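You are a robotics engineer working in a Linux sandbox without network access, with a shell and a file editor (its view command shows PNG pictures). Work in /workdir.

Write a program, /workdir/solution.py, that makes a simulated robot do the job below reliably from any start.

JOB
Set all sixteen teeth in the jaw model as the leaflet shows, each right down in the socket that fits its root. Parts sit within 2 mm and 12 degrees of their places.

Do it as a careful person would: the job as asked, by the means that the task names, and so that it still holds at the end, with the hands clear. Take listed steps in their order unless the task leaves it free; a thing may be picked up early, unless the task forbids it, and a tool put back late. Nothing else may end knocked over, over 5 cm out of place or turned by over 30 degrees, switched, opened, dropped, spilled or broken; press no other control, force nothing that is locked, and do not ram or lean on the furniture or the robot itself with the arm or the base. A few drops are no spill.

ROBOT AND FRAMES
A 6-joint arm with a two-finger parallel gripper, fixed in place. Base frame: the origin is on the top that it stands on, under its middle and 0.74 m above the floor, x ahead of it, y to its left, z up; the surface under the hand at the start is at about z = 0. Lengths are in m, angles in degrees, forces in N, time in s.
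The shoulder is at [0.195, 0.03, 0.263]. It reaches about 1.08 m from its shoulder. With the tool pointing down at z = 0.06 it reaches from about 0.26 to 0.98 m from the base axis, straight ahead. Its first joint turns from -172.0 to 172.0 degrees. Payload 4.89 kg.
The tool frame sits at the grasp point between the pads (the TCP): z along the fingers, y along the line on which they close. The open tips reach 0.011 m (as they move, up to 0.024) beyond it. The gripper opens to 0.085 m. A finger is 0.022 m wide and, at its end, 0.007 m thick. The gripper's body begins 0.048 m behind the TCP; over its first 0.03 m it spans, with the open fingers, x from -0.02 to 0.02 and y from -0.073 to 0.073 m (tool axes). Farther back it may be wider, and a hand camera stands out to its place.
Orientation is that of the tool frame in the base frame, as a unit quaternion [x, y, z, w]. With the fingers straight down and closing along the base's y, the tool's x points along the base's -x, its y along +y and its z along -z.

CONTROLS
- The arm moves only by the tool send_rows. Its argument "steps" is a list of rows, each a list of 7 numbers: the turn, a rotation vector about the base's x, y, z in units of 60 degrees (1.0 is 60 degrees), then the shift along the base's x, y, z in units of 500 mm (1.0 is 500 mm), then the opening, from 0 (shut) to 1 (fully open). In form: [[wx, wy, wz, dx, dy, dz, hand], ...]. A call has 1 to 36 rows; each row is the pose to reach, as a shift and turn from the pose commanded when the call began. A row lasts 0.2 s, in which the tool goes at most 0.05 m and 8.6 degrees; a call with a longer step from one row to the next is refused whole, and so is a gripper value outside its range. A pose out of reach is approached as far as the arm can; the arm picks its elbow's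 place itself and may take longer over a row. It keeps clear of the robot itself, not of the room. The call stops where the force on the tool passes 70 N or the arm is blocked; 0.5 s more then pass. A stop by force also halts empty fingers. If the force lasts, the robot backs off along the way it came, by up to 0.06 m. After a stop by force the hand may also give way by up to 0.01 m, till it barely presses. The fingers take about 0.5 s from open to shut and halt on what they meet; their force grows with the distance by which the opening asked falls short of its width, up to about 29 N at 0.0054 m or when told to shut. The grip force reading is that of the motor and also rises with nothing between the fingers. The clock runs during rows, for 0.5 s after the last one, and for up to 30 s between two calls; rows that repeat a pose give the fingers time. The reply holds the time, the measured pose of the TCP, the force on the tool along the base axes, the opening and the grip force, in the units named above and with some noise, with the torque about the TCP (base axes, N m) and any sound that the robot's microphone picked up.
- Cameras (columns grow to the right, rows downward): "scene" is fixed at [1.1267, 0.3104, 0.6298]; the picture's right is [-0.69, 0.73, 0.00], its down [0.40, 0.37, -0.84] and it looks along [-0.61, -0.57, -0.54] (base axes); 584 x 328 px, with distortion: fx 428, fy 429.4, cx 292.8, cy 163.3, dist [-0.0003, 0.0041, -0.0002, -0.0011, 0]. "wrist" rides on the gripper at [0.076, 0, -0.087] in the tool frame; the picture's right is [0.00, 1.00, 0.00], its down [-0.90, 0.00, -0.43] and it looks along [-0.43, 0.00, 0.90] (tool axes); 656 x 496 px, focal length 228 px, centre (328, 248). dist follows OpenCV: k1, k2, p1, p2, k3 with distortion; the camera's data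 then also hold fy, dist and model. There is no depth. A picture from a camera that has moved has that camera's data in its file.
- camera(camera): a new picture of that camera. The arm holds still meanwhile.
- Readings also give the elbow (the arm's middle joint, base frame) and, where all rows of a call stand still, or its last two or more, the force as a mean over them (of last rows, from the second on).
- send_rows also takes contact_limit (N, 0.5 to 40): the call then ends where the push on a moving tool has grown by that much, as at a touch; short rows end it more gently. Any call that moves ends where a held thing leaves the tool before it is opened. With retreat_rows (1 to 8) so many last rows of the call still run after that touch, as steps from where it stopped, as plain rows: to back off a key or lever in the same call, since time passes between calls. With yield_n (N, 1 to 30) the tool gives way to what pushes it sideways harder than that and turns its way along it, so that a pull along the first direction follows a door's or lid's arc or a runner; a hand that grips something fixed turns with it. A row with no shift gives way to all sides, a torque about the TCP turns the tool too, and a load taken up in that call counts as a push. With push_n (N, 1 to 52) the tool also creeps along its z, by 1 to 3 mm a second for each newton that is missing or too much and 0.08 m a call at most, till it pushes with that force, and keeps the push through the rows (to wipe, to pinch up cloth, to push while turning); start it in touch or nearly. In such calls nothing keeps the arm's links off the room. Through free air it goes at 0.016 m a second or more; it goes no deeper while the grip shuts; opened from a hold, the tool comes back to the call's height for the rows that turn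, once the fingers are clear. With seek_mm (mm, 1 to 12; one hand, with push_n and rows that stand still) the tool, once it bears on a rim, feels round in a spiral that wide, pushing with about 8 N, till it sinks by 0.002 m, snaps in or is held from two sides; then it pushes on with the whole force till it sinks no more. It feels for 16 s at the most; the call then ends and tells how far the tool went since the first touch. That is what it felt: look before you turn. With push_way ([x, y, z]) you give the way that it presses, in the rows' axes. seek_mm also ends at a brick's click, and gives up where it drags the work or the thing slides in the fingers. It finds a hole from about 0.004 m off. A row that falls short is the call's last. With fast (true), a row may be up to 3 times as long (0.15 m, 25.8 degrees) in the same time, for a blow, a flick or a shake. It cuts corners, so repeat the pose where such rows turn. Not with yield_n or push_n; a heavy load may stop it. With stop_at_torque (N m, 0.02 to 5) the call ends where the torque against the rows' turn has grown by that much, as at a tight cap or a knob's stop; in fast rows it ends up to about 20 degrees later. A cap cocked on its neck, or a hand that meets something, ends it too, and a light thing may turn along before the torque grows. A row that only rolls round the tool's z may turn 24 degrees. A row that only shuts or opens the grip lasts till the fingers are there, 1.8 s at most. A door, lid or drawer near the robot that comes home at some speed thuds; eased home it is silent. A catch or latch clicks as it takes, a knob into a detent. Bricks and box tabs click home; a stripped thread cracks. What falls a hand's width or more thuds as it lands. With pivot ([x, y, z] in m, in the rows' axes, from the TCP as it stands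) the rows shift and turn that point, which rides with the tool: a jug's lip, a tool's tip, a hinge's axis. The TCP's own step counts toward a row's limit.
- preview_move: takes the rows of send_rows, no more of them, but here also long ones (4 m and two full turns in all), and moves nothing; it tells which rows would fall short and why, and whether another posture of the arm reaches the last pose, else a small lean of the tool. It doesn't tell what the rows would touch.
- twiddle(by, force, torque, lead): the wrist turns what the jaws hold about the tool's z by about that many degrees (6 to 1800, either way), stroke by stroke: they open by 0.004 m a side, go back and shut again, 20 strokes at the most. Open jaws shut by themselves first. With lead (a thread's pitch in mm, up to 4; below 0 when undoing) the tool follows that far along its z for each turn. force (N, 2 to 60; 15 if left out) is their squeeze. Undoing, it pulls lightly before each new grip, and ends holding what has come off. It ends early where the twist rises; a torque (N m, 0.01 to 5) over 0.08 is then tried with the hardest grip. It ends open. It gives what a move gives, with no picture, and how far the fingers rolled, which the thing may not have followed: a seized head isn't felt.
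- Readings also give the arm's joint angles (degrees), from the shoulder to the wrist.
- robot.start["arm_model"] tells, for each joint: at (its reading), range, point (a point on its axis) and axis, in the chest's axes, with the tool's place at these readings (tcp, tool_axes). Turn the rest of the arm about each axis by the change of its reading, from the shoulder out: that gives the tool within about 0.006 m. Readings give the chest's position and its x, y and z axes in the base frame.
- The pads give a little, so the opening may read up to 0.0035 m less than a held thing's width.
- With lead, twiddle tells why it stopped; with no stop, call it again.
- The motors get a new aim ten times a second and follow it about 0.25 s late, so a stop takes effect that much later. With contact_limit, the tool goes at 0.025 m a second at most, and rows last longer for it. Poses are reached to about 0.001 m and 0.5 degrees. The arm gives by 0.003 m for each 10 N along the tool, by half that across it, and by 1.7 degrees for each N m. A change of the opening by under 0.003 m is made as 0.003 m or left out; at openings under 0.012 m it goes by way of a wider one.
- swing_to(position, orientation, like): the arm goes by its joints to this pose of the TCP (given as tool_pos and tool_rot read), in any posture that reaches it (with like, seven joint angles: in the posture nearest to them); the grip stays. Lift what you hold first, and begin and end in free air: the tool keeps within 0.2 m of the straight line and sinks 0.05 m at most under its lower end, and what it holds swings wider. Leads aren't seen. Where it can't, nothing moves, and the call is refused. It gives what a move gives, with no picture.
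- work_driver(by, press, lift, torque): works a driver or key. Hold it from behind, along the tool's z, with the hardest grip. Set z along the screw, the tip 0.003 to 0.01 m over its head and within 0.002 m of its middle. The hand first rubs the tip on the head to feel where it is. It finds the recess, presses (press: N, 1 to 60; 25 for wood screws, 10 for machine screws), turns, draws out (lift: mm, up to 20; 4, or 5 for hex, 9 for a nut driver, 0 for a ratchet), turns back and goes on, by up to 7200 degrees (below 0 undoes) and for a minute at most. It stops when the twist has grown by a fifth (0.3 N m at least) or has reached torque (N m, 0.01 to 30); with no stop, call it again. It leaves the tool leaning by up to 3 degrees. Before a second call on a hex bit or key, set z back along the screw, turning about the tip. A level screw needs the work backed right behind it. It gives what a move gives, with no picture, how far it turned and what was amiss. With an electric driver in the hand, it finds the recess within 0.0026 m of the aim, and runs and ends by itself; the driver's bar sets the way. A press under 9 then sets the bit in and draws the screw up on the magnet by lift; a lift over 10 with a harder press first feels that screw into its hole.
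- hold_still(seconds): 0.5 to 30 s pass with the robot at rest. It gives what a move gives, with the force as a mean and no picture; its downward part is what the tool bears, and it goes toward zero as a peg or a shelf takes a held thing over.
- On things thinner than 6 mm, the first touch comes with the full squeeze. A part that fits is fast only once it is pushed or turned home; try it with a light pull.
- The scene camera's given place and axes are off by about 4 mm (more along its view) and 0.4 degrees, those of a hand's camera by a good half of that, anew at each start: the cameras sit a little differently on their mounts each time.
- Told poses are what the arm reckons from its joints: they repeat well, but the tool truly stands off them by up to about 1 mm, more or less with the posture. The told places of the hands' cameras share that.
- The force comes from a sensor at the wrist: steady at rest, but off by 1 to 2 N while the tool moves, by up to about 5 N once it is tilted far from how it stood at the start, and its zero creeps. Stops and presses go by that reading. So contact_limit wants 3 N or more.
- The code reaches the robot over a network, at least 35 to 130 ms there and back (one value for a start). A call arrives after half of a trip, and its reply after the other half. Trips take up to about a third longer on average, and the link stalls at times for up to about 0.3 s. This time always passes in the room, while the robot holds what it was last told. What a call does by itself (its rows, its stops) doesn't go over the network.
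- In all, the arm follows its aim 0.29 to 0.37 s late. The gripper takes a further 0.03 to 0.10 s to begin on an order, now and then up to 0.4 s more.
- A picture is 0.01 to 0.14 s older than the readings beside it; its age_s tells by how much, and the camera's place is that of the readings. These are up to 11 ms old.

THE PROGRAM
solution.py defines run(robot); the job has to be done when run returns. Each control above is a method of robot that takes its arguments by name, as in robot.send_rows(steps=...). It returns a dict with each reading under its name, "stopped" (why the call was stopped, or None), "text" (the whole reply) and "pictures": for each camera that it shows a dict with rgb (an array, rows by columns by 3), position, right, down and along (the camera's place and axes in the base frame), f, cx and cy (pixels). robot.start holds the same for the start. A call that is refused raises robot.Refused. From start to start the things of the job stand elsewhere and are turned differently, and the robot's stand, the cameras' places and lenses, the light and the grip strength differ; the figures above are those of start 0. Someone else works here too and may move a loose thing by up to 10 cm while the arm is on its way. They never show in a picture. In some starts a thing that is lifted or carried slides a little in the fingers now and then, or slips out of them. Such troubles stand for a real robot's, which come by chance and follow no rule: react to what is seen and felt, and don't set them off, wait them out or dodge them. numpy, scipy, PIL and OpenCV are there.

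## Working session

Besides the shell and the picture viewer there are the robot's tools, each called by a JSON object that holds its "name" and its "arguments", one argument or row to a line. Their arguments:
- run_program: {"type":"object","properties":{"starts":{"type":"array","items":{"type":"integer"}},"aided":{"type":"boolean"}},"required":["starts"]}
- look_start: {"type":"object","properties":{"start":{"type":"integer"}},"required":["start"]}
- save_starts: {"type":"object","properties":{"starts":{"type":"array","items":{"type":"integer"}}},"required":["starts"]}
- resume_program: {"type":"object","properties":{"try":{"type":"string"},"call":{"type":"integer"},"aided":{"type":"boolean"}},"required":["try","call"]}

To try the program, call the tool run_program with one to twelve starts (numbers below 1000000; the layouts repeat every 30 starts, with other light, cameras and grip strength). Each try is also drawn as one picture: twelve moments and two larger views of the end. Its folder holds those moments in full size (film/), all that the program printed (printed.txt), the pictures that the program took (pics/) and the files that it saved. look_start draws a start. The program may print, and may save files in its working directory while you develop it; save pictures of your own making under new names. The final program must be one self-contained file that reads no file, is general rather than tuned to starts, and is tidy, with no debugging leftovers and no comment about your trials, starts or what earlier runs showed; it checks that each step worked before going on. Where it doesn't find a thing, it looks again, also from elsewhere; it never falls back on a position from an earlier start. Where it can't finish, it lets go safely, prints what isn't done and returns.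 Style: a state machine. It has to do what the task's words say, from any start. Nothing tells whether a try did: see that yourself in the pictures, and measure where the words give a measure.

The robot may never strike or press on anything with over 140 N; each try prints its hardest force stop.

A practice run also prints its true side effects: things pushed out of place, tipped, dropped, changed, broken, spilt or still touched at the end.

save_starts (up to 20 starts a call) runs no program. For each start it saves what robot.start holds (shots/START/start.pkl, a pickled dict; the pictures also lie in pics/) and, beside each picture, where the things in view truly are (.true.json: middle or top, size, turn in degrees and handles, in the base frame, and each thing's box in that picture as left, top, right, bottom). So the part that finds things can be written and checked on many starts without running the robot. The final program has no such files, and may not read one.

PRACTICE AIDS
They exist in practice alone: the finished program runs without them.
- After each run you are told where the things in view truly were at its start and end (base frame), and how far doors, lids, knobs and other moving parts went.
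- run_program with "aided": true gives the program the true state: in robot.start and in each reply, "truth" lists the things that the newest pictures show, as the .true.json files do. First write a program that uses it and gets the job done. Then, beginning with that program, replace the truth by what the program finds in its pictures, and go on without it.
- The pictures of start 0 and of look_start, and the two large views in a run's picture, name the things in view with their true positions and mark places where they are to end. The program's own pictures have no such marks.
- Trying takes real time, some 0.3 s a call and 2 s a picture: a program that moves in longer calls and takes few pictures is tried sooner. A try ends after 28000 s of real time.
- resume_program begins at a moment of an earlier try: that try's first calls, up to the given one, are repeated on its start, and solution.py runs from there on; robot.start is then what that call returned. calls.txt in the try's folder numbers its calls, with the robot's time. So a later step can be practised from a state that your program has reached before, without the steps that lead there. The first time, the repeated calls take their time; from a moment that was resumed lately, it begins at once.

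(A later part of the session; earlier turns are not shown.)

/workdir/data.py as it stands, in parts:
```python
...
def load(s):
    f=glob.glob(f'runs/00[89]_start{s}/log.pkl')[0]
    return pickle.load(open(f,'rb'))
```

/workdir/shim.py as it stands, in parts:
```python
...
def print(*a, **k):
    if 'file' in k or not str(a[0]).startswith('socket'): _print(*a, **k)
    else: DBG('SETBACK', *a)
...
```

```bash
cd /workdir && cat vis.py
```

```text
from collections import Counter, namedtuple
from dataclasses import dataclass
from itertools import product

import cv2
import numpy as np
from scipy.ndimage import gaussian_filter1d
from scipy.spatial.transform import Rotation

MM = 0.001
UP = np.array([0.0, 0.0, 1.0])

# Teeth, in their own frame: origin at the neck, x along the arch, z up.
# Crown and root are stacks of rings (height, half length, half width) in mm.
CROWNS = {
    "wisdom": [(0, 10.3, 10.4), (1.9, 12.1, 11.7), (6.6, 13.7, 13.4), (12.7, 12.9, 12.1), (19, 7.4, 6.0)],
    "molar": [(0, 12.0, 11.0), (1.6, 14.7, 13.7), (7.2, 16.4, 15.5), (15.0, 15.8, 14.2), (22, 8.7, 7.4)],
    "premolar": [(0, 7.6, 10.3), (1.6, 8.7, 11.2), (8.4, 10.6, 12.2), (17.3, 10.2, 11.1), (25, 1.1, 7.9)],
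    "canine": [(0, 6.9, 8.0), (1.6, 8.2, 9.9), (7.9, 9.8, 10.9), (20.7, 10.2, 7.5), (33, 2.1, 1.4)],
    "incisor": [(0, 4.9, 6.9), (1.4, 6.3, 7.9), (6.6, 7.2, 8.5), (24.9, 8.1, 2.9), (27, 7.6, 1.5)],
}
ROOTS = {
    "wisdom": [(0, 8.3, 7.6), (-12, 6.3, 7.4), (-19, 3.0, 6.5), (-24, 0.9, 2.6)],
    "molar": [(0, 10.6, 9.4), (-12.4, 10.5, 10.4), (-24.8, 6.2, 7.2), (-31, 5.9, 1.7)],
    "premolar": [(0, 5.0, 8.2), (-12.4, 4.4, 7.6), (-24.8, 2.7, 3.5), (-31, 0.6, 1.4)],
    "canine": [(0, 5.3, 7.2), (-13.6, 5.0, 6.1), (-27.2, 3.0, 3.0), (-34, 0.9, 0.7)],
    "incisor": [(0, 3.8, 5.5), (-12, 3.7, 4.9), (-24, 2.0, 2.8), (-30, 0.3, 1.3)],
}
SQUARENESS = 2.6
RING = 24

# The jaw, in its own frame: origin on the gum's top, y to the front teeth. One half of it:
# kind, x, y (mm), turn (degrees), length and width of the mouth (mm), back to front.
HALF_ARCH = [
    ("wisdom", 86.1, -67.7, 81.8, 17.1, 15.7),
    ("molar", 80.9, -36.1, 79.3, 21.8, 19.3),
    ("molar", 73.5, -2.3, 75.5, 21.8, 19.3),
    ("premolar", 64.8, 25.0, 69.0, 10.4, 16.5),
    ("premolar", 55.2, 45.7, 60.5, 10.4, 16.5),
    ("canine", 41.9, 63.9, 46.2, 11.1, 14.1),
    ("incisor", 26.0, 76.5, 30.3, 7.9, 10.8),
    ("incisor", 9.1, 83.1, 10.9, 7.9, 10.8),
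]
PLATE_HALF = [(47.9, 119.9), (107.8, 67.9), (125.9, -62.2), (125.8, -102.0), (107.9, -119.9)]
PLATE_TOP, PLATE_FOOT = -36.7, -56.0
LABEL = (39.9, -87.3, -57.6)

# The hand: the picture row where the fingers begin, and how its underside rises beside a pad (m).
FINGER_ROW = 268
FULL_OPENING = 0.085
FINGER_LENGTH = 0.024
UNDERSIDE = ([0.007, 0.008, 0.014, 0.015, 0.035, 0.055, 0.056], [0, 0.011, 0.011, 0.040, 0.042, 0.085, 1])

# Colour mixes that are larger inside an outline than outside it.
DARKER = np.array([-1.0, 0.0, 0.0])
WHITER = np.array([-0.4, 0.0, 1.4])
YELLOWER = np.array([0.0, 2.0, -2.0])
GREENER = np.array([-0.6, 1.6, 0.0])
ANY_EDGE = np.zeros(3)


def pose_of(place, yaw=0.0, pitch=0.0, roll=0.0):
    pose = np.eye(4)
    pose[:3, :3] = Rotation.from_euler("ZYX", [yaw, pitch, roll], degrees=True).as_matrix()
    pose[:3, 3] = place
    return pose


def nudged(pose, step):
    """The pose after a shift (m) and a turn (rad) in its own frame."""
    change = np.eye(4)
    change[:3, :3] = Rotation.from_rotvec(step[3:]).as_matrix()
    change[:3, 3] = step[:3]
    return pose @ change


def carried(pose, points):
    return np.asarray(points) @ pose[:3, :3].T + pose[:3, 3]


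def yaw_of(pose):
    return np.degrees(np.arctan2(pose[1, 0], pose[0, 0]))


def wrapped(angle, period=360):
    return (angle + period / 2) % period - period / 2


def distance(pose, other):
    return np.linalg.norm((pose - other)[:3, 3])


def raised(pose, rise):
    return pose_of((0, 0, rise)) @ pose


def at_height(pose, height):
    return raised(pose, height - pose[2, 3])


def heading_of(tooth):
    """The way that a lying tooth's crown points."""
    return np.degrees(np.arctan2(tooth[1, 2], tooth[0, 2]))


def facing(pose, yaw):
    """The pose, or the same turned half round its z, whichever is nearer to a yaw."""
    return pose if abs(wrapped(yaw_of(pose) - yaw)) <= 90 else pose @ pose_of((0, 0, 0), 180)


def unit(vectors):
    return vectors / np.maximum(np.linalg.norm(vectors, axis=-1, keepdims=True), 1e-12)


def ring_points(rings):
    angles = np.linspace(0, 2 * np.pi, RING, endpoint=False)
    circle = np.c_[np.cos(angles), np.sin(angles)]
    ring = circle / ((np.abs(circle) ** SQUARENESS).sum(1) ** (1 / SQUARENESS))[:, None]
    return MM * np.vstack([np.c_[ring * (a, b), np.full(len(ring), z)] for z, a, b in rings])


Socket = namedtuple("Socket", "kind frame length width")
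SOCKETS = [Socket(kind, pose_of((side * x * MM, y * MM, 0), -side * turn), length * MM, width * MM)
           for kind, x, y, turn, length, width in HALF_ARCH for side in (-1, 1)]
CROWN_POINTS = {kind: ring_points(rings) for kind, rings in CROWNS.items()}
ROOT_POINTS = {kind: ring_points(rings) for kind, rings in ROOTS.items()}
PLATE_POINTS = MM * np.array([(side * x, y, z) for x, y in PLATE_HALF for side in (-1, 1)
                              for z in (PLATE_TOP, PLATE_FOOT)])


class View:
    """A picture and its camera; `mount` is the correction of the camera's told pose."""

    def __init__(self, picture, mount=None, last_row=None):
        self.rgb = picture["rgb"].astype(np.float32)
        self.told = np.eye(4)
        self.told[:3] = np.column_stack([picture[k] for k in ("right", "down", "along", "position")])
        self.mount = np.zeros(6) if mount is None else mount
        self.focal = np.array([picture["f"], picture.get("fy", picture["f"])])
        self.centre = np.array([picture["cx"], picture["cy"]]) - 0.5
        self.last_row = last_row or self.rgb.shape[0]

    def pixels(self, points, mount_step=0.0):
        pose = nudged(self.told, self.mount + mount_step)
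        local = (points - pose[:3, 3]) @ pose[:3, :3]
        flat = np.clip(local[..., :2] / np.maximum(local[..., 2:], 1e-4), -9, 9)
        return flat * self.focal + self.centre

    def shows(self, pixels, margin=4):
        u, v = pixels[..., 0], pixels[..., 1]
        return (u > margin) & (u < self.rgb.shape[1] - 1 - margin) & (v > margin) & (v < self.last_row - margin)

    def colours(self, pixels, image=None):
        """Colours at a two-dimensional array of pixel positions."""
        return cv2.remap(self.rgb if image is None else image, pixels.astype(np.float32), None, cv2.INTER_LINEAR)


def silhouette(view, pose, vertices, gap=2.0):
    """Points on the outline of a convex body (own frame) and their outward normals (picture)."""
    corners = view.pixels(carried(pose, vertices))
    hull = cv2.convexHull(corners.astype(np.float32), returnPoints=False)[:, 0]
    loop = np.r_[hull, hull[0]]
    sides = np.diff(corners[loop], axis=0)
    run = np.r_[0, np.cumsum(np.linalg.norm(sides, axis=1) + 1e-6)]
    at = (np.arange(count := int(np.clip(run[-1] / gap, 12, 120))) + 0.5) * run[-1] / count
    side = np.searchsorted(run, at) - 1
    share = ((at - run[side]) / (run[side + 1] - run[side]))[:, None]
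    points = vertices[loop[side]] * (1 - share) + vertices[loop[side + 1]] * share
    return points, unit(sides[side])[:, ::-1] * (1, -1)


def covered(view, pose, vertices, pixels, margin=1.0):
    """Which pixels lie in the outline of a convex body, grown by a margin."""
    hull = cv2.convexHull(view.pixels(carried(pose, vertices)).astype(np.float32))[:, 0]
    normals = unit(np.roll(hull, -1, axis=0) - hull)[:, ::-1] * (1, -1)
    return (((pixels[:, None] - hull) * normals).sum(2) < margin).all(1)


def rectangle(view, pose, frame, length, width, count):
    """Points on the sides of a level rectangle and their outward normals (picture)."""
    points, outward = [], []
    for way in np.array([(1, 0, 0), (-1, 0, 0), (0, 1, 0), (0, -1, 0)]):
        for share in np.linspace(-0.3, 0.3, count):
            points.append((way / 2 + share * way[[1, 0, 2]]) * (length, width, 0))
            outward.append(way)
    points, outward = carried(frame, points), np.array(outward) @ frame[:3, :3].T
    here = view.pixels(carried(pose, points))
    along = view.pixels(carried(pose, points + MM * np.cross(UP, outward))) - here
    return points, unit(along)[:, ::-1] * (-1, 1)


def joined(*parts):
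    """Outline parts (points, normals, colour mix) as three arrays."""
    return (np.vstack([p[0] for p in parts]), np.vstack([p[1] for p in parts]),
            np.vstack([np.broadcast_to(p[2], p[0].shape) for p in parts]))


def edge_profiles(view, pixels, normals, mixes, reach):
    """Relative contrast across the outline, at offsets up to `reach` pixels along the normals."""
    offsets = np.arange(-reach - 2, reach + 2.01, 0.5)
    colours = view.colours(pixels[:, None] + normals[:, None] * offsets[:, None])
    slope = -2 * gaussian_filter1d(colours, 1.4, axis=1, order=1)
    signed = (slope * mixes[:, None]).sum(2)
    strength = np.where(mixes.any(1)[:, None], signed, np.abs(slope).mean(2))
    light = colours.mean(axis=(1, 2))[:, None] + 30
    return offsets[4:-4], (strength / light)[:, 4:-4]


def find_edges(view, pixels, normals, mixes, reach):
    """The offset of the strongest edge along each normal, and whether it is a clear one."""
    offsets, strength = edge_profiles(view, pixels, normals, mixes, reach)
    rows = np.arange(len(pixels))
    best = strength.argmax(1)
    inner = np.clip(best, 1, len(offsets) - 2)
    before, peak, after = (strength[rows, inner + k] for k in (-1, 0, 1))
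    shift = 0.25 * (after - before) / np.maximum(2 * peak - before - after, 1e-6)
    return offsets[inner] + np.clip(shift, -0.5, 0.5), (best == inner) & (peak > 0.035) & view.shows(pixels)


def fit(views, outline, pose, spread, reaches=(5, 4, 3, 2, 2), mount_spread=None):
    """Fit a pose to the edges in the views; returns it and the share of its outline that was met.

    `spread` is the expected error of the pose (mm, degrees; own frame). With `mount_spread` the
    views' shared mount correction is fitted as well, in place.
    """
    scale = np.r_[[MM] * 3, [np.radians(1)] * 3]
    sigma = np.r_[np.multiply(spread, scale), np.multiply(mount_spread or 0, scale)]
    free = np.flatnonzero(sigma)
    state, met = np.zeros(12), 0.0
    for reach in reaches:
        found, shown = [], 0
        for view in views:
            now = nudged(pose, state[:6])
            points, normals, mixes = outline(view, now)
            if len(points):
                pixels = view.pixels(carried(now, points), state[6:])
                offsets, clear = find_edges(view, pixels, normals, mixes, reach)
                found.append((view, points[clear], normals[clear], (pixels + normals * offsets[:, None])[clear]))
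                shown += view.shows(pixels).sum()
        if sum(len(f[1]) for f in found) < 6:
            return pose, 0.0

        def misses(s):
            now = nudged(pose, s[:6])
            return np.concatenate([((v.pixels(carried(now, p), s[6:]) - e) * n).sum(1) for v, p, n, e in found])

        miss = misses(state)
        slopes = np.column_stack([(misses(state + 1e-3 * sigma * np.eye(12)[k]) - miss) * 1e3 for k in free])
        step = np.zeros(len(free))
        for _ in range(5):
            weights = 1 / (1 + ((miss + slopes @ step) / (0.3 * reach)) ** 2)
            step = -np.linalg.solve(slopes.T * weights @ slopes + np.eye(len(free)),
                                    slopes.T * weights @ miss + state[free] / sigma[free])
        state[free] += step * sigma[free]
        met = (np.abs(miss + slopes @ step) < 1.0).sum() / max(shown, 1)
    if mount_spread:
        views[0].mount += state[6:]
    return nudged(pose, state[:6]), met


def best_fit(views, outline, seeds, *settings):
    return max((fit(views, outline, seed, *settings) for seed in seeds), key=lambda match: match[1])


def crown_outline(kind, mix=WHITER, neighbours=()):
    """The outline of a crown, less what its neighbours (kind, pose) cover."""
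    def outline(view, pose):
        points, normals = silhouette(view, pose, CROWN_POINTS[kind])
        pixels = view.pixels(carried(pose, points))
        free = np.ones(len(points), bool)
        for other, place in neighbours:
            free &= ~covered(view, place, CROWN_POINTS[other], pixels, 1.5)
        return joined((points[free], normals[free], mix))
    return outline


def seated_outline(jaw, index, seated):
    socket = SOCKETS[index]
    near = [SOCKETS[k] for k in seated if 0 < distance(SOCKETS[k].frame, socket.frame) < 0.04]
    return crown_outline(socket.kind, GREENER, [(other.kind, jaw @ other.frame) for other in near])


def tooth_outline(kind, held):
    """The root, neck and crown of a tooth; of a held one's crown only the top, between the fingers."""
    def outline(view, pose):
        root, root_normals = silhouette(view, pose, ROOT_POINTS[kind])
        crown, crown_normals = silhouette(view, pose, CROWN_POINTS[kind])
        bare = ~covered(view, pose, CROWN_POINTS[kind], view.pixels(carried(pose, root)), 1.5)
        neck = covered(view, pose, ROOT_POINTS[kind], view.pixels(carried(pose, crown)), -1.0)
        rest = ~neck & (crown_normals[:, 1] > 0.45) if held else ~neck
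        return joined((root[bare], root_normals[bare], YELLOWER if held else ANY_EDGE),
                      (crown[neck], crown_normals[neck], -YELLOWER), (crown[rest], crown_normals[rest], ANY_EDGE))
    return outline


def jaw_outline(seated):
    """The jaw's plate and label, its empty sockets and the crowns in the others."""
    def outline(view, pose):
        half, near, far = np.multiply(LABEL, MM)
        label = pose_of((0, (near + far) / 2, PLATE_TOP * MM))
        parts = [(*rectangle(view, pose, label, 2 * half, far - near, 10), YELLOWER),
                 (*silhouette(view, pose, PLATE_POINTS, 4.0), -YELLOWER)]
        for index, socket in enumerate(SOCKETS):
            if index in seated:
                points, normals, _ = seated_outline(pose, index, seated)(view, pose @ socket.frame)
                parts.append((carried(socket.frame, points[::3]), normals[::3], GREENER))
            else:
                parts.append((*rectangle(view, pose, socket.frame, socket.length, socket.width, 4), DARKER))
        return joined(*parts)
    return outline


def top_view(view, image, middle, half, cell):
    """A picture laid onto the level through `middle`; returns it and the place of each cell."""
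    steps = np.arange(-half, half + cell / 2, cell)
    places = middle + np.dstack([*np.meshgrid(steps, steps), np.zeros((len(steps),) * 2)])
    return view.colours(view.pixels(places), image.astype(np.float32)), places


def pinkness(rgb):
    red, green, blue = np.moveaxis(cv2.blur(rgb, (2, 2)), -1, 0)
    return np.clip(9 * (red + blue - 2 * green) / (red + green + blue + 30), 0, 1) * (blue > 0.85 * green)


def arch_template(yaw, cell):
    """Weights that give 1 on a gum-coloured arch with nothing of that colour around it."""
    half = np.array([(x, y) for _, x, y, *_ in HALF_ARCH])
    half = np.vstack([1.4 * half[0] - 0.4 * half[1], half])
    line = MM * np.c_[np.vstack([half, half[::-1] * (-1, 1)]), np.zeros(2 * len(half))]
    size = int(0.18 / cell)
    corners = np.round(16 * (carried(pose_of((0, 0, 0), yaw), line)[:, :2] / cell + size)).astype(np.int32)
    band, wide = (cv2.polylines(np.zeros((2 * size + 1,) * 2, np.float32), [corners], False, 1.0,
                                int(width / cell), shift=4) for width in (0.034, 0.09))
    return band / band.sum() - (wide - band) / (wide - band).sum()


def find_arch(view, middle, half, cell, yaws):
    """The best match for the jaw's gum in a view: its score and rough pose."""
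    gum, places = top_view(view, pinkness(view.rgb), middle - 0.006 * UP, half, cell)
    matches = []
    for yaw in yaws:
        scores = cv2.filter2D(gum, -1, arch_template(yaw, cell), borderType=cv2.BORDER_CONSTANT)
        matches.append((scores.max(), yaw, places.reshape(-1, 3)[scores.argmax()]))
    score, yaw, place = max(matches, key=lambda match: match[0])
    return score, pose_of((*place[:2], middle[2]), yaw)


def on_plate(jaw, place):
    x, y = np.abs(carried(np.linalg.inv(jaw), place)[:2])
    return max(x, y) < 0.135


def bright_spots(view, middle, half):
    """Places on a level where the view has a crown-sized bright spot."""
    cell = 2 * MM
    blue, places = top_view(view, view.rgb[..., 2], middle, half, cell)
    blue = np.log(cv2.GaussianBlur(blue, (0, 0), 1.5) + 20)
    ring = cv2.circle(np.zeros((25, 25), np.uint8), (12, 12), 12, 1)
    bright = (blue - cv2.dilate(blue, ring) > 0.08) & view.shows(view.pixels(places))
    count, _, stats, centres = cv2.connectedComponentsWithStats(bright.astype(np.uint8))
    return [places[0, 0] + cell * np.r_[centres[k], 0] for k in range(1, count) if stats[k, cv2.CC_STAT_AREA] >= 4]


def row_yaw(places):
    """The teeth's yaw in the racks: across the line from each to its nearest neighbour."""
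    gaps = np.array([min((other - place for other in places if other is not place), key=np.linalg.norm)
                     for place in places])
    doubled = 2 * np.arctan2(gaps[:, 1], gaps[:, 0]) + np.pi
    rough = np.angle(np.exp(1j * doubled).sum())
    return np.degrees(rough + np.median(wrapped(doubled - rough, 2 * np.pi))) / 2


def identify(views, pose):
    """The kind of upright tooth that fits best near a pose: share of outline met, kind, pose."""
    fits = [(kind, *fit(views, crown_outline(kind), pose, (4, 4, 1, 0, 0, 0), (8, 6, 4, 3, 2))) for kind in CROWNS]
    return max(((met, kind, found) for kind, found, met in fits), key=lambda match: match[0])


def find_mouth(view, kind, guess):
    """The best fit of a rack's empty hole near a guess: its pose and the share met."""
    size = next((socket.length, socket.width) for socket in SOCKETS if socket.kind == kind)

    def outline(view, pose):
        return joined((*rectangle(view, pose, np.eye(4), *size, 6), DARKER))

    seeds = [guess @ pose_of((x * MM, y * MM, 0)) for x, y in product(range(-24, 25, 6), repeat=2)]
    return best_fit([view], outline, seeds, (3, 3, 0, 0, 0, 0))


def find_standing(views, kind, hole):
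    """The best fit of a tooth in a hole, right down or proud and twisted: its pose and the share met."""
    seeds = [hole @ pose_of((0, 0, rise * MM), yaw) for rise in (0, 7, 14, 21) for yaw in range(0, 180, 30)]
    pose, met = best_fit(views, crown_outline(kind), seeds, (2, 2, 4, 3, 3, 12))
    return hole if distance(pose, hole) < 3 * MM else pose, met


def find_lying(views, kind, place, crowns):
    """The best fit of a fallen tooth near a place, clear of known crowns: its pose and the share met."""
    def credible(pose, met):
        middle = carried(pose, (0, 0, 0.012))
        apart = all(np.linalg.norm(middle - crown.mean(0)) > 0.015 for crown in crowns)
        return apart and (abs(pose[2, 2]) < 0.6 or pose[2, 2] < 0 and met > 0.85)

    def best(seeds, count, *settings):
        fits = (fit(views, tooth_outline(kind, held=False), seed, *settings) for seed in seeds)
        return sorted((match for match in fits if credible(*match)), key=lambda match: -match[1])[:count]

    necks = [place] + [carried(pose_of(place, way), (0.018, 0, 0)) for way in range(0, 360, 60)]
    seeds = [pose_of(neck, heading, tilt) @ pose_of((0, 0, 0), roll) for neck in necks
             for heading in range(0, 360, 30) for tilt, roll in ((78, 0), (78, 90), (180, 0))]
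    rough = best(seeds, 10, (8, 8, 8, 20, 20, 0), (12, 9, 6, 4))
    fine = best([pose @ pose_of((0, 0, 0), roll) for pose, _ in rough for roll in (-30, 0, 30)], 1, (3, 3, 3, 8, 8, 15))
    return fine[0] if fine else (None, 0.0)


def filled(shape, outlines):
    """An image of convex outlines (corners, value), the later over the earlier."""
    image = np.zeros(shape, np.float32)
    for corners, value in outlines:
        cv2.fillConvexPoly(image, cv2.convexHull(np.round(corners).astype(np.int32)), float(value))
    return image


def slab(pose, half_x, half_y):
    return carried(pose, [(x, y, 0) for x in (-half_x, half_x) for y in (-half_y, half_y)])


def relief(solids, middle, half, cell):
    """A grid of points on the tops of convex solids and on the table between them."""
    steps = np.arange(-half, half, cell)
    tops = [((solid[:, :2] - middle[:2] + half) / cell, solid[:, 2].max()) for solid in solids]
    heights = filled((len(steps),) * 2, sorted(tops, key=lambda top: top[1]))
    return np.dstack([*np.meshgrid(steps + middle[0], steps + middle[1]), heights])


def grips_from_above(kind, tooth):
    """Ways to grip a lying tooth, the steadiest first: the fingertips' pose and the opening."""
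    body = carried(tooth, np.vstack([np.linspace(rings[:-RING], rings[RING:], 6).reshape(-1, 3)
                                     for rings in (CROWN_POINTS[kind], ROOT_POINTS[kind])]))
    turns = (0, 15, -15, 30, -30, 90, 80, -80, 45, -45, 60, -60)
    for turn, along, aside in product(turns, (9, -13), (0, -5, 5)):
        tips = pose_of(carried(tooth, (0, 0, along * MM)), heading_of(tooth) + turn) @ pose_of((aside * MM, 0, 0))
        between = carried(np.linalg.inv(tips), body)
        _, y, z = between[np.abs(between[:, 0]) < 0.011].T
        low = max(min(z[y.argmin()], z[y.argmax()]) - 5 * MM, z.min())
        yield tips @ pose_of((0, (y.min() + y.max()) / 2, low)), np.ptp(y) + 6 * MM


def intrusion(ground, tips, opening):
    """How far the ground stands up into a hand that points down."""
    x, y, z = carried(np.linalg.inv(tips), ground.reshape(-1, 3)).T
    return (z - np.interp(np.abs(y) - opening / 2, *UNDERSIDE))[np.abs(x) < 0.013].max()


def finger_length(opening):
    """How far the tips reach beyond the grasp point; they draw back on an arc as they open."""
    return FINGER_LENGTH - 9.9 * (opening / 2 - 0.006) ** 2


def changes(before, after, places, expected):
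    """Where on a grid of places two views from one spot differ most, outside the expected bodies."""
    old, new = (np.log(view.colours(view.pixels(places), cv2.blur(view.rgb, (3, 3))) + 25) for view in (before, after))
    pixels, slack = after.pixels(places), np.ones((3, 3), np.uint8)
    known = filled(after.rgb.shape[:2], [(after.pixels(body), 1) for body in expected])
    free = after.shows(pixels) & (after.colours(pixels, cv2.dilate(known, slack, iterations=2)) == 0)
    new -= np.median((new - old)[free], axis=0)
    change = np.abs(new - np.clip(new, cv2.erode(old, slack), cv2.dilate(old, slack))).max(2)
    change = cv2.GaussianBlur(np.minimum(change, 0.3) * free, (0, 0), 5)
    found = []
    while len(found) < 3 and change.max() > 0.08:
        found.append(places.reshape(-1, 3)[change.argmax()])
        change[np.linalg.norm((places - found[-1])[..., :2], axis=2) < 0.04] = 0
    return found
```

```bash
cd /workdir && cat shim.py drop2.py sb.py rdbg.py && ls runs/022_start22 && tail -30 runs/022_start22/calls.txt && tail -20 runs/022_start22/dbg.txt
```

```text
import pickle as _pk, sys as _sys, traceback as _tb
_run = run
class _Log:
    def __init__(s, r): s.r = r; s.start = r.start; s.Refused = r.Refused; s.log = []; s.last = r.start; s.calls = []
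    def _who(s):
        f = _sys._getframe(2); n = []
        while f and len(n) < 6: n.append(f.f_code.co_name); f = f.f_back
        return n
    def send_rows(s, **k):
        k = _meddle(s, k, s._who())
        s.last = s.r.send_rows(**k); s.calls.append((s._who(), k, dict(s.last))); return s.last
    def camera(s, **k):
        c = s.r.camera(**k); r = dict(s.last); r.update(c); s.log.append((s._who(), r)); return c
    def __getattr__(s, n): return getattr(s.r, n)
def _meddle(s, k, who): return k
def run(robot):
    L = _Log(robot)
    try: _run(L)
    finally:
        _pk.dump(L.log, open('log.pkl', 'wb')); _pk.dump(L.calls, open('calls.pkl', 'wb'))
_print = print
def print(*a, **k):
    if 'file' in k or not str(a[0]).startswith('socket'): _print(*a, **k)
    else: DBG('SETBACK', *a)
def DBG(*a):
    with open('dbg.txt', 'a') as f:
        print(*[np.round(x, 2) if isinstance(x, (float, np.floating, np.ndarray)) else x for x in a], file=f)

import random
_DROP = {0, 1, 4, 7, 10, 11, 14}
_JOB = []
def _meddle(s, k, who):
    job = _JOB[0]
    if 'carry' in who and job.index in _DROP and job.arm.holding:
        rnd = random.Random(job.index * 1000 + int(abs(s.start['tool_pos'][0]) * 1e4))
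        rows = k['steps']; n = rnd.randrange(1, max(2, len(rows) - 4))
        w = job.arm.width / .085
        k = dict(steps=rows[:n + 1] + [rows[n + 1][:6] + [w + .2]] * 3 + [rows[n + 1][:6] + [0]] * 3)
        _DROP.discard(job.index)
    return k
_init = Job.__init__
def _i(self, r): _init(self, r); _JOB.append(self)
Job.__init__ = _i
import sys,glob,re,collections
for d in sorted(glob.glob(f'runs/{sys.argv[1]}_start*')):
    S=collections.OrderedDict()
    for l in open(d+'/dbg.txt'):
        m=re.match(r'SETBACK socket (\d+) \((\w+)\): (.*)',l)
        if m: S.setdefault(f'{int(m[1])-1}{m[2][:3]}',[]).append({'the tooth slipped out of the fingers':'slip','the tooth has fallen over':'F'}.get(m[3],m[3].replace('the ','')))
    print(d[14:],'; '.join(k+': '+','.join(v) for k,v in S.items()))
import sys,re
run,start=sys.argv[1:3]; want=[int(a) for a in sys.argv[3:]]
k=0; on=False
for l in open(f'runs/{run}_start{start}/dbg.txt'):
    w=l.split()
    if w[0]=='state':
        k=int(w[2]); 
        if w[1]=='search': on=True
        continue
    if k in want and w[0] in('mouth','lying','fetch','take','took','lower','held','press','grip'):
        l=re.sub(r'(\d)\.\d+(?=[ \]])',lambda m:m.group(0) if m.group(1)=='0' and len(m.group(0))>2 else m.group(1),l.rstrip())
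        print(k,re.sub(r' +',' ',l)[:110])
calls.pkl
calls.txt
dbg.txt
film
film.png
log.pkl
pics
printed.txt
solution.py
103 236.5 s send_rows
104 236.6 s camera
105 240.5 s send_rows
106 240.6 s camera
107 242.8 s send_rows
108 242.8 s camera
109 247.0 s send_rows
110 247.1 s camera
111 256.2 s send_rows
112 256.3 s camera
113 260.6 s send_rows
114 260.6 s camera
115 264.8 s send_rows
116 264.9 s camera
117 266.6 s send_rows
118 266.7 s camera
119 270.9 s send_rows
120 270.9 s camera
121 276.4 s send_rows
122 282.0 s send_rows
123 284.1 s send_rows
124 284.2 s camera
125 288.1 s send_rows
126 288.2 s camera
127 290.0 s send_rows
128 290.1 s camera
129 294.2 s send_rows
130 294.3 s camera
131 303.5 s send_rows
132 306.9 s send_rows
state pick 1 216.2
pick 1 1.0 [-0.2  -0.34]
grip 26.9
state carry 1 227.2
SETBACK socket 2 (wisdom): the tooth slipped out of the fingers
state search 1 232.1
lying [ 823.57 -267.24   54.41] 0.29 [ 810.76 -267.1    42.53] -176.87 114.46 [-0.9   0.14] -17.66 [0.15]
lying [ 880.98 -460.03   10.  ] 0.7 [ 877.15 -461.06    8.57] -176.62 70.33 [-0.1   0.94] -88.73 []
state sort_out 1 270.9
state fetch 1 270.9
SETBACK socket 2 (wisdom): the tooth has fallen over
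fetch 0.0 33.67 2.45 [ 868.69 -461.56    3.86]
state search 1 276.4
lying [ 869.63 -461.5    11.27] 0.71 [ 876.85 -460.9    11.36] 179.01 67.93 [-0.92 -0.09] 164.45 []
state sort_out 1 294.2
state fetch 1 294.2
SETBACK socket 2 (wisdom): the tooth has fallen over
fetch 0.0 33.05 -0.29 [ 868.51 -460.76    6.69]
SETBACK socket 2 (wisdom): a move was refused: row 1 steps farther than a row can; nothing moved
state finish 1 303.5
```

```bash
cd /workdir && python3 -c "
import pickle, numpy as np
from scipy.spatial.transform import Rotation as R
c=pickle.load(open('runs/022_start22/calls.pkl','rb'))
for who,k,r in c[-10:]:
    s=np.array(k['steps'])
    print(who[:5], len(s), np.round(s[-1],2), r['stopped'], np.round(r['tool_pos'],3), np.round(r['joint angles']))
    print('   ', r['text'][:400].replace('\n',' | '))
"

```

```text
['send', 'go', 'travel', 'look_from', 'look_round'] 5 [-0. -0. -0. -0. -0. -0.  1.] None [ 0.823 -0.407  0.151] [-37.  60.   0.  41. 102.  90.  53.]
    time: 266.6 | tool_pos: [0.8228, -0.407, 0.1513] | tool_rot: [0.707, 0.708, 0.0, 0.0] | wrist_force: [-0.3, -0.4, 0.4] | mean force: [-0.41, -0.43, 0.15] | moment: [0.05, -0.05, 0.01] | grip_width: 0.0848 | grip_force: 0.1 | joint angles: [-37.0, 60.5, 0.0, 41.0, 101.6, 90.0, 52.9] | elbow: [0.3599, -0.217, 0.472] | joints allow a turn about the tool's z of: [120.0, -220.0] | chest position: [-0.0001, 0.0, 0.2629] | ches
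['send', 'go', 'travel', 'look_from', 'look_round'] 17 [-0.   -0.   -1.5  -0.01 -0.02  0.    1.  ] None [ 0.818 -0.415  0.151] [-38.  60.   0.  41. 102.  90. 142.]
    time: 270.9 | tool_pos: [0.818, -0.415, 0.1514] | tool_rot: [1.0, 0.0, -0.001, 0.003] | wrist_force: [-0.4, -0.4, 0.5] | mean force: [-0.12, -0.21, 0.25] | moment: [0.05, -0.06, 0.0] | grip_width: 0.0848 | grip_force: 0.1 | joint angles: [-37.5, 60.4, 0.0, 41.3, 101.9, 90.3, 142.5] | elbow: [0.3569, -0.2198, 0.473] | joints allow a turn about the tool's z of: [30.0, -310.0] | chest position: [-0.0001, 0.0, 0.2629] | ches
['send', 'go', 'travel', 'take', 'fetch'] 8 [ 0.01 -0.    0.06  0.1  -0.09 -0.16  0.4 ] None [ 0.856 -0.449  0.171] [-38.  79.   0.   2.  81.  90. 140.]
    time: 276.4 | tool_pos: [0.8556, -0.4493, 0.171] | tool_rot: [1.0, 0.022, 0.001, 0.002] | wrist_force: [0.0, 0.3, -0.4] | moment: [-0.04, 0.0, 0.01] | grip_width: 0.0336 | grip_force: 0.1 | joint angles: [-37.9, 78.6, 0.0, 1.8, 80.6, 90.1, 139.6] | elbow: [0.3931, -0.2502, 0.3469] | out of reach, approached as far as the arm can: row 3 (row 3: joint 3 at its end (1 is at the shoulder); short by 0.018 m and 1.0 degr
['send', 'go', 'travel', 'look_from', 'look_round'] 22 [-0.    0.    2.59 -0.05  0.08  0.    1.  ] None [ 0.828 -0.409  0.172] [-37.  61.   0.  37.  98.  90. -15.]
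    time: 282.0 | tool_pos: [0.8283, -0.4092, 0.1717] | tool_rot: [0.193, 0.981, 0.0, 0.001] | wrist_force: [-0.7, -0.2, -0.2] | moment: [0.04, -0.1, 0.0] | grip_width: 0.0851 | grip_force: 0.2 | joint angles: [-36.9, 61.0, 0.0, 37.2, 98.2, 89.9, -14.7] | elbow: [0.3608, -0.2181, 0.4689] | joints allow a turn about the tool's z of: [190.0, -160.0] | chest position: [-0.0001, 0.0, 0.2629] | chest axes: [[1.0, 0.0, 0.0], [0.
['send', 'go', 'travel', 'look_from', 'look_round'] 6 [ 0.    0.    0.37 -0.01  0.01 -0.04  1.  ] None [ 0.824 -0.404  0.151] [-37.  60.   0.  41. 102.  90. -37.]
    time: 284.1 | tool_pos: [0.8244, -0.4039, 0.1513] | tool_rot: [0.001, 1.0, 0.0, 0.0] | wrist_force: [-0.5, 0.2, 0.3] | mean force: [-0.3, 0.06, 0.01] | moment: [-0.03, -0.07, 0.01] | grip_width: 0.0851 | grip_force: 0.0 | joint angles: [-36.8, 60.5, 0.0, 41.0, 101.6, 90.1, -36.6] | elbow: [0.3609, -0.2161, 0.472] | joints allow a turn about the tool's z of: [210.0, -130.0] | chest position: [-0.0001, 0.0, 0.2629] | chest
['send', 'go', 'travel', 'look_from', 'look_round'] 16 [ 0.    0.   -1.5  -0.01 -0.02  0.    1.  ] None [ 0.82  -0.412  0.151] [-37.  61.   0.  41. 101.  90.  52.]
    time: 288.1 | tool_pos: [0.82, -0.4117, 0.1513] | tool_rot: [0.705, 0.709, -0.001, -0.001] | wrist_force: [-0.2, 0.4, 0.0] | mean force: [0.04, 0.03, -0.06] | moment: [-0.07, -0.03, 0.01] | grip_width: 0.0851 | grip_force: 0.1 | joint angles: [-37.3, 60.6, 0.0, 40.9, 101.4, 90.1, 52.4] | elbow: [0.3589, -0.219, 0.4711] | joints allow a turn about the tool's z of: [120.0, -220.0] | chest position: [-0.0001, 0.0, 0.2629]
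['send', 'go', 'travel', 'look_from', 'look_round'] 5 [-0.   -0.   -0.01  0.    0.    0.    1.  ] None [ 0.82  -0.412  0.152] [-37.  61.   0.  41. 101.  90.  53.]
    time: 290.0 | tool_pos: [0.82, -0.4117, 0.1517] | tool_rot: [0.708, 0.706, 0.0, -0.001] | wrist_force: [-0.3, 0.4, 0.2] | mean force: [-0.07, 0.17, 0.12] | moment: [-0.06, -0.04, 0.01] | grip_width: 0.0851 | grip_force: 0.0 | joint angles: [-37.3, 60.6, 0.0, 40.8, 101.3, 90.1, 52.9] | elbow: [0.359, -0.2191, 0.472] | joints allow a turn about the tool's z of: [120.0, -220.0] | chest position: [-0.0001, 0.0, 0.2629] | che
['send', 'go', 'travel', 'look_from', 'look_round'] 17 [-0.    0.   -1.5  -0.01 -0.02 -0.    1.  ] None [ 0.817 -0.42   0.151] [-38.  61.   0.  41. 102.  90. 142.]
    time: 294.2 | tool_pos: [0.8167, -0.4196, 0.151] | tool_rot: [1.0, 0.0, 0.0, 0.001] | wrist_force: [-0.6, 0.4, -0.4] | mean force: [-0.27, 0.15, -0.48] | moment: [-0.05, -0.08, 0.01] | grip_width: 0.0851 | grip_force: 0.1 | joint angles: [-37.9, 60.7, 0.0, 40.8, 101.6, 90.1, 142.1] | elbow: [0.3569, -0.222, 0.4711] | joints allow a turn about the tool's z of: [30.0, -310.0] | chest position: [-0.0001, 0.0, 0.2629] | ches
['send', 'go', 'travel', 'take', 'fetch'] 22 [ 0.    0.    2.61  0.09 -0.07  0.04  0.39] None [ 0.855 -0.451  0.171] [-38.  78.   0.   3.  81.  90.   0.]
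    time: 303.5 | tool_pos: [0.8552, -0.4508, 0.1713] | tool_rot: [0.33, 0.944, 0.002, 0.003] | wrist_force: [-0.6, 0.3, -0.9] | moment: [-0.03, -0.09, -0.01] | grip_width: 0.0333 | grip_force: 0.1 | joint angles: [-38.0, 78.2, 0.0, 2.7, 81.1, 89.7, 0.5] | elbow: [0.392, -0.2509, 0.35] | out of reach, approached as far as the arm can: row 21 (row 21: joint 3 at its end (1 is at the shoulder); short by 0.005 m and 7.0 d
['send', 'go', 'travel', 'finish', 'run'] 12 [ 0.    0.01 -0.86 -0.48  0.31  0.38  0.39] None [ 0.617 -0.298  0.359] [-40.  18.   0.  81.  99.  90.  50.]
    time: 306.9 | tool_pos: [0.6173, -0.2977, 0.3594] | tool_rot: [0.706, 0.708, -0.004, -0.003] | wrist_force: [-0.3, -0.2, 0.0] | mean force: [-0.67, 0.11, 0.03] | moment: [0.03, -0.05, -0.01] | grip_width: 0.0333 | grip_force: 0.1 | joint angles: [-40.2, 18.1, 0.0, 81.4, 99.2, 90.3, 49.6] | elbow: [0.1661, -0.08, 0.6671] | joints allow a turn about the tool's z of: [120.0, -220.0] | chest position: [-0.0001, 0.0, 0.2629
```

```bash
cd /workdir && python3 - <<'E'
import json,glob
for s in (0,7,2006):
    f=sorted(glob.glob(f'shots/{s}/pics/*scene*.true.json')+glob.glob(f'shots/{s}/*scene*.true.json'))
    if not f: print(s,'none'); continue
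    d=json.load(open(f[0]))
    d=d if isinstance(d,list) else d.get('things',d)
    print(s)
    for t in d:
        print('  ',{k:v for k,v in t.items() if k not in('box',)})
    if s==0: pass
    break
E
ls v | head -50; python3 -c "
import pickle
d=pickle.load(open('shots/0/start.pkl','rb')); print(d['arm_model']['point'][:2])"
```

```text
0
   {'name': 'molar tooth', 'centre': [0.9, -0.201, 0.041], 'size': [0.033, 0.031, 0.053], 'yaw': -180.0, 'tilt': 0, 'foot_top_z': [0.014, 0.067]}
   {'name': 'incisor tooth', 'centre': [0.824, -0.201, 0.044], 'size': [0.016, 0.017, 0.057], 'yaw': -180.0, 'tilt': 0, 'foot_top_z': [0.015, 0.072]}
   {'name': 'premolar tooth', 'centre': [0.9, -0.267, 0.042], 'size': [0.021, 0.024, 0.056], 'yaw': -180.0, 'tilt': 0, 'foot_top_z': [0.014, 0.07]}
   {'name': 'wisdom tooth', 'centre': [0.824, -0.267, 0.043], 'size': [0.028, 0.027, 0.043], 'yaw': -180.0, 'tilt': 0, 'foot_top_z': [0.021, 0.064]}
   {'name': 'canine tooth', 'centre': [0.9, -0.333, 0.045], 'size': [0.021, 0.022, 0.067], 'yaw': -180.0, 'tilt': 0, 'foot_top_z': [0.011, 0.078]}
   {'name': 'molar tooth', 'centre': [0.824, -0.333, 0.041], 'size': [0.033, 0.031, 0.053], 'yaw': -180.0, 'tilt': 0, 'foot_top_z': [0.014, 0.067]}
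   {'name': 'incisor tooth', 'centre': [0.9, -0.399, 0.044], 'size': [0.016, 0.017, 0.057], 'yaw': -180.0, 'tilt': 0, 'foot_top_z': [0.015, 0.072]}
   {'name': 'premolar tooth', 'centre': [0.824, -0.399, 0.042], 'size': [0.021, 0.024, 0.056], 'yaw': -180.0, 'tilt': 0, 'foot_top_z': [0.014, 0.07]}
   {'name': 'premolar tooth', 'centre': [0.41, -0.201, 0.042], 'size': [0.021, 0.024, 0.056], 'yaw': -180.0, 'tilt': 0, 'foot_top_z': [0.014, 0.07]}
   {'name': 'molar tooth', 'centre': [0.334, -0.201, 0.041], 'size': [0.033, 0.031, 0.053], 'yaw': -180.0, 'tilt': 0, 'foot_top_z': [0.014, 0.067]}
   {'name': 'wisdom tooth', 'centre': [0.41, -0.267, 0.043], 'size': [0.028, 0.027, 0.043], 'yaw': -180.0, 'tilt': 0, 'foot_top_z': [0.021, 0.064]}
   {'name': 'incisor tooth', 'centre': [0.334, -0.267, 0.044], 'size': [0.016, 0.017, 0.057], 'yaw': -180.0, 'tilt': 0, 'foot_top_z': [0.015, 0.072]}
   {'name': 'incisor tooth', 'centre': [0.41, -0.333, 0.044], 'size': [0.016, 0.017, 0.057], 'yaw': -180.0, 'tilt': 0, 'foot_top_z': [0.015, 0.072]}
   {'name': 'canine tooth', 'centre': [0.334, -0.333, 0.045], 'size': [0.021, 0.022, 0.067], 'yaw': -180.0, 'tilt': 0, 'foot_top_z': [0.011, 0.078]}
   {'name': 'molar tooth', 'centre': [0.41, -0.399, 0.041], 'size': [0.033, 0.031, 0.053], 'yaw': -180.0, 'tilt': 0, 'foot_top_z': [0.014, 0.067]}
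   {'name': 'premolar tooth', 'centre': [0.334, -0.399, 0.042], 'size': [0.021, 0.024, 0.056], 'yaw': -180.0, 'tilt': 0, 'foot_top_z': [0.014, 0.07]}
a.png
b.png
c.png
[[0.06, 0.0, 0.0], [0.1948, 0.0295, 0.0]]
```

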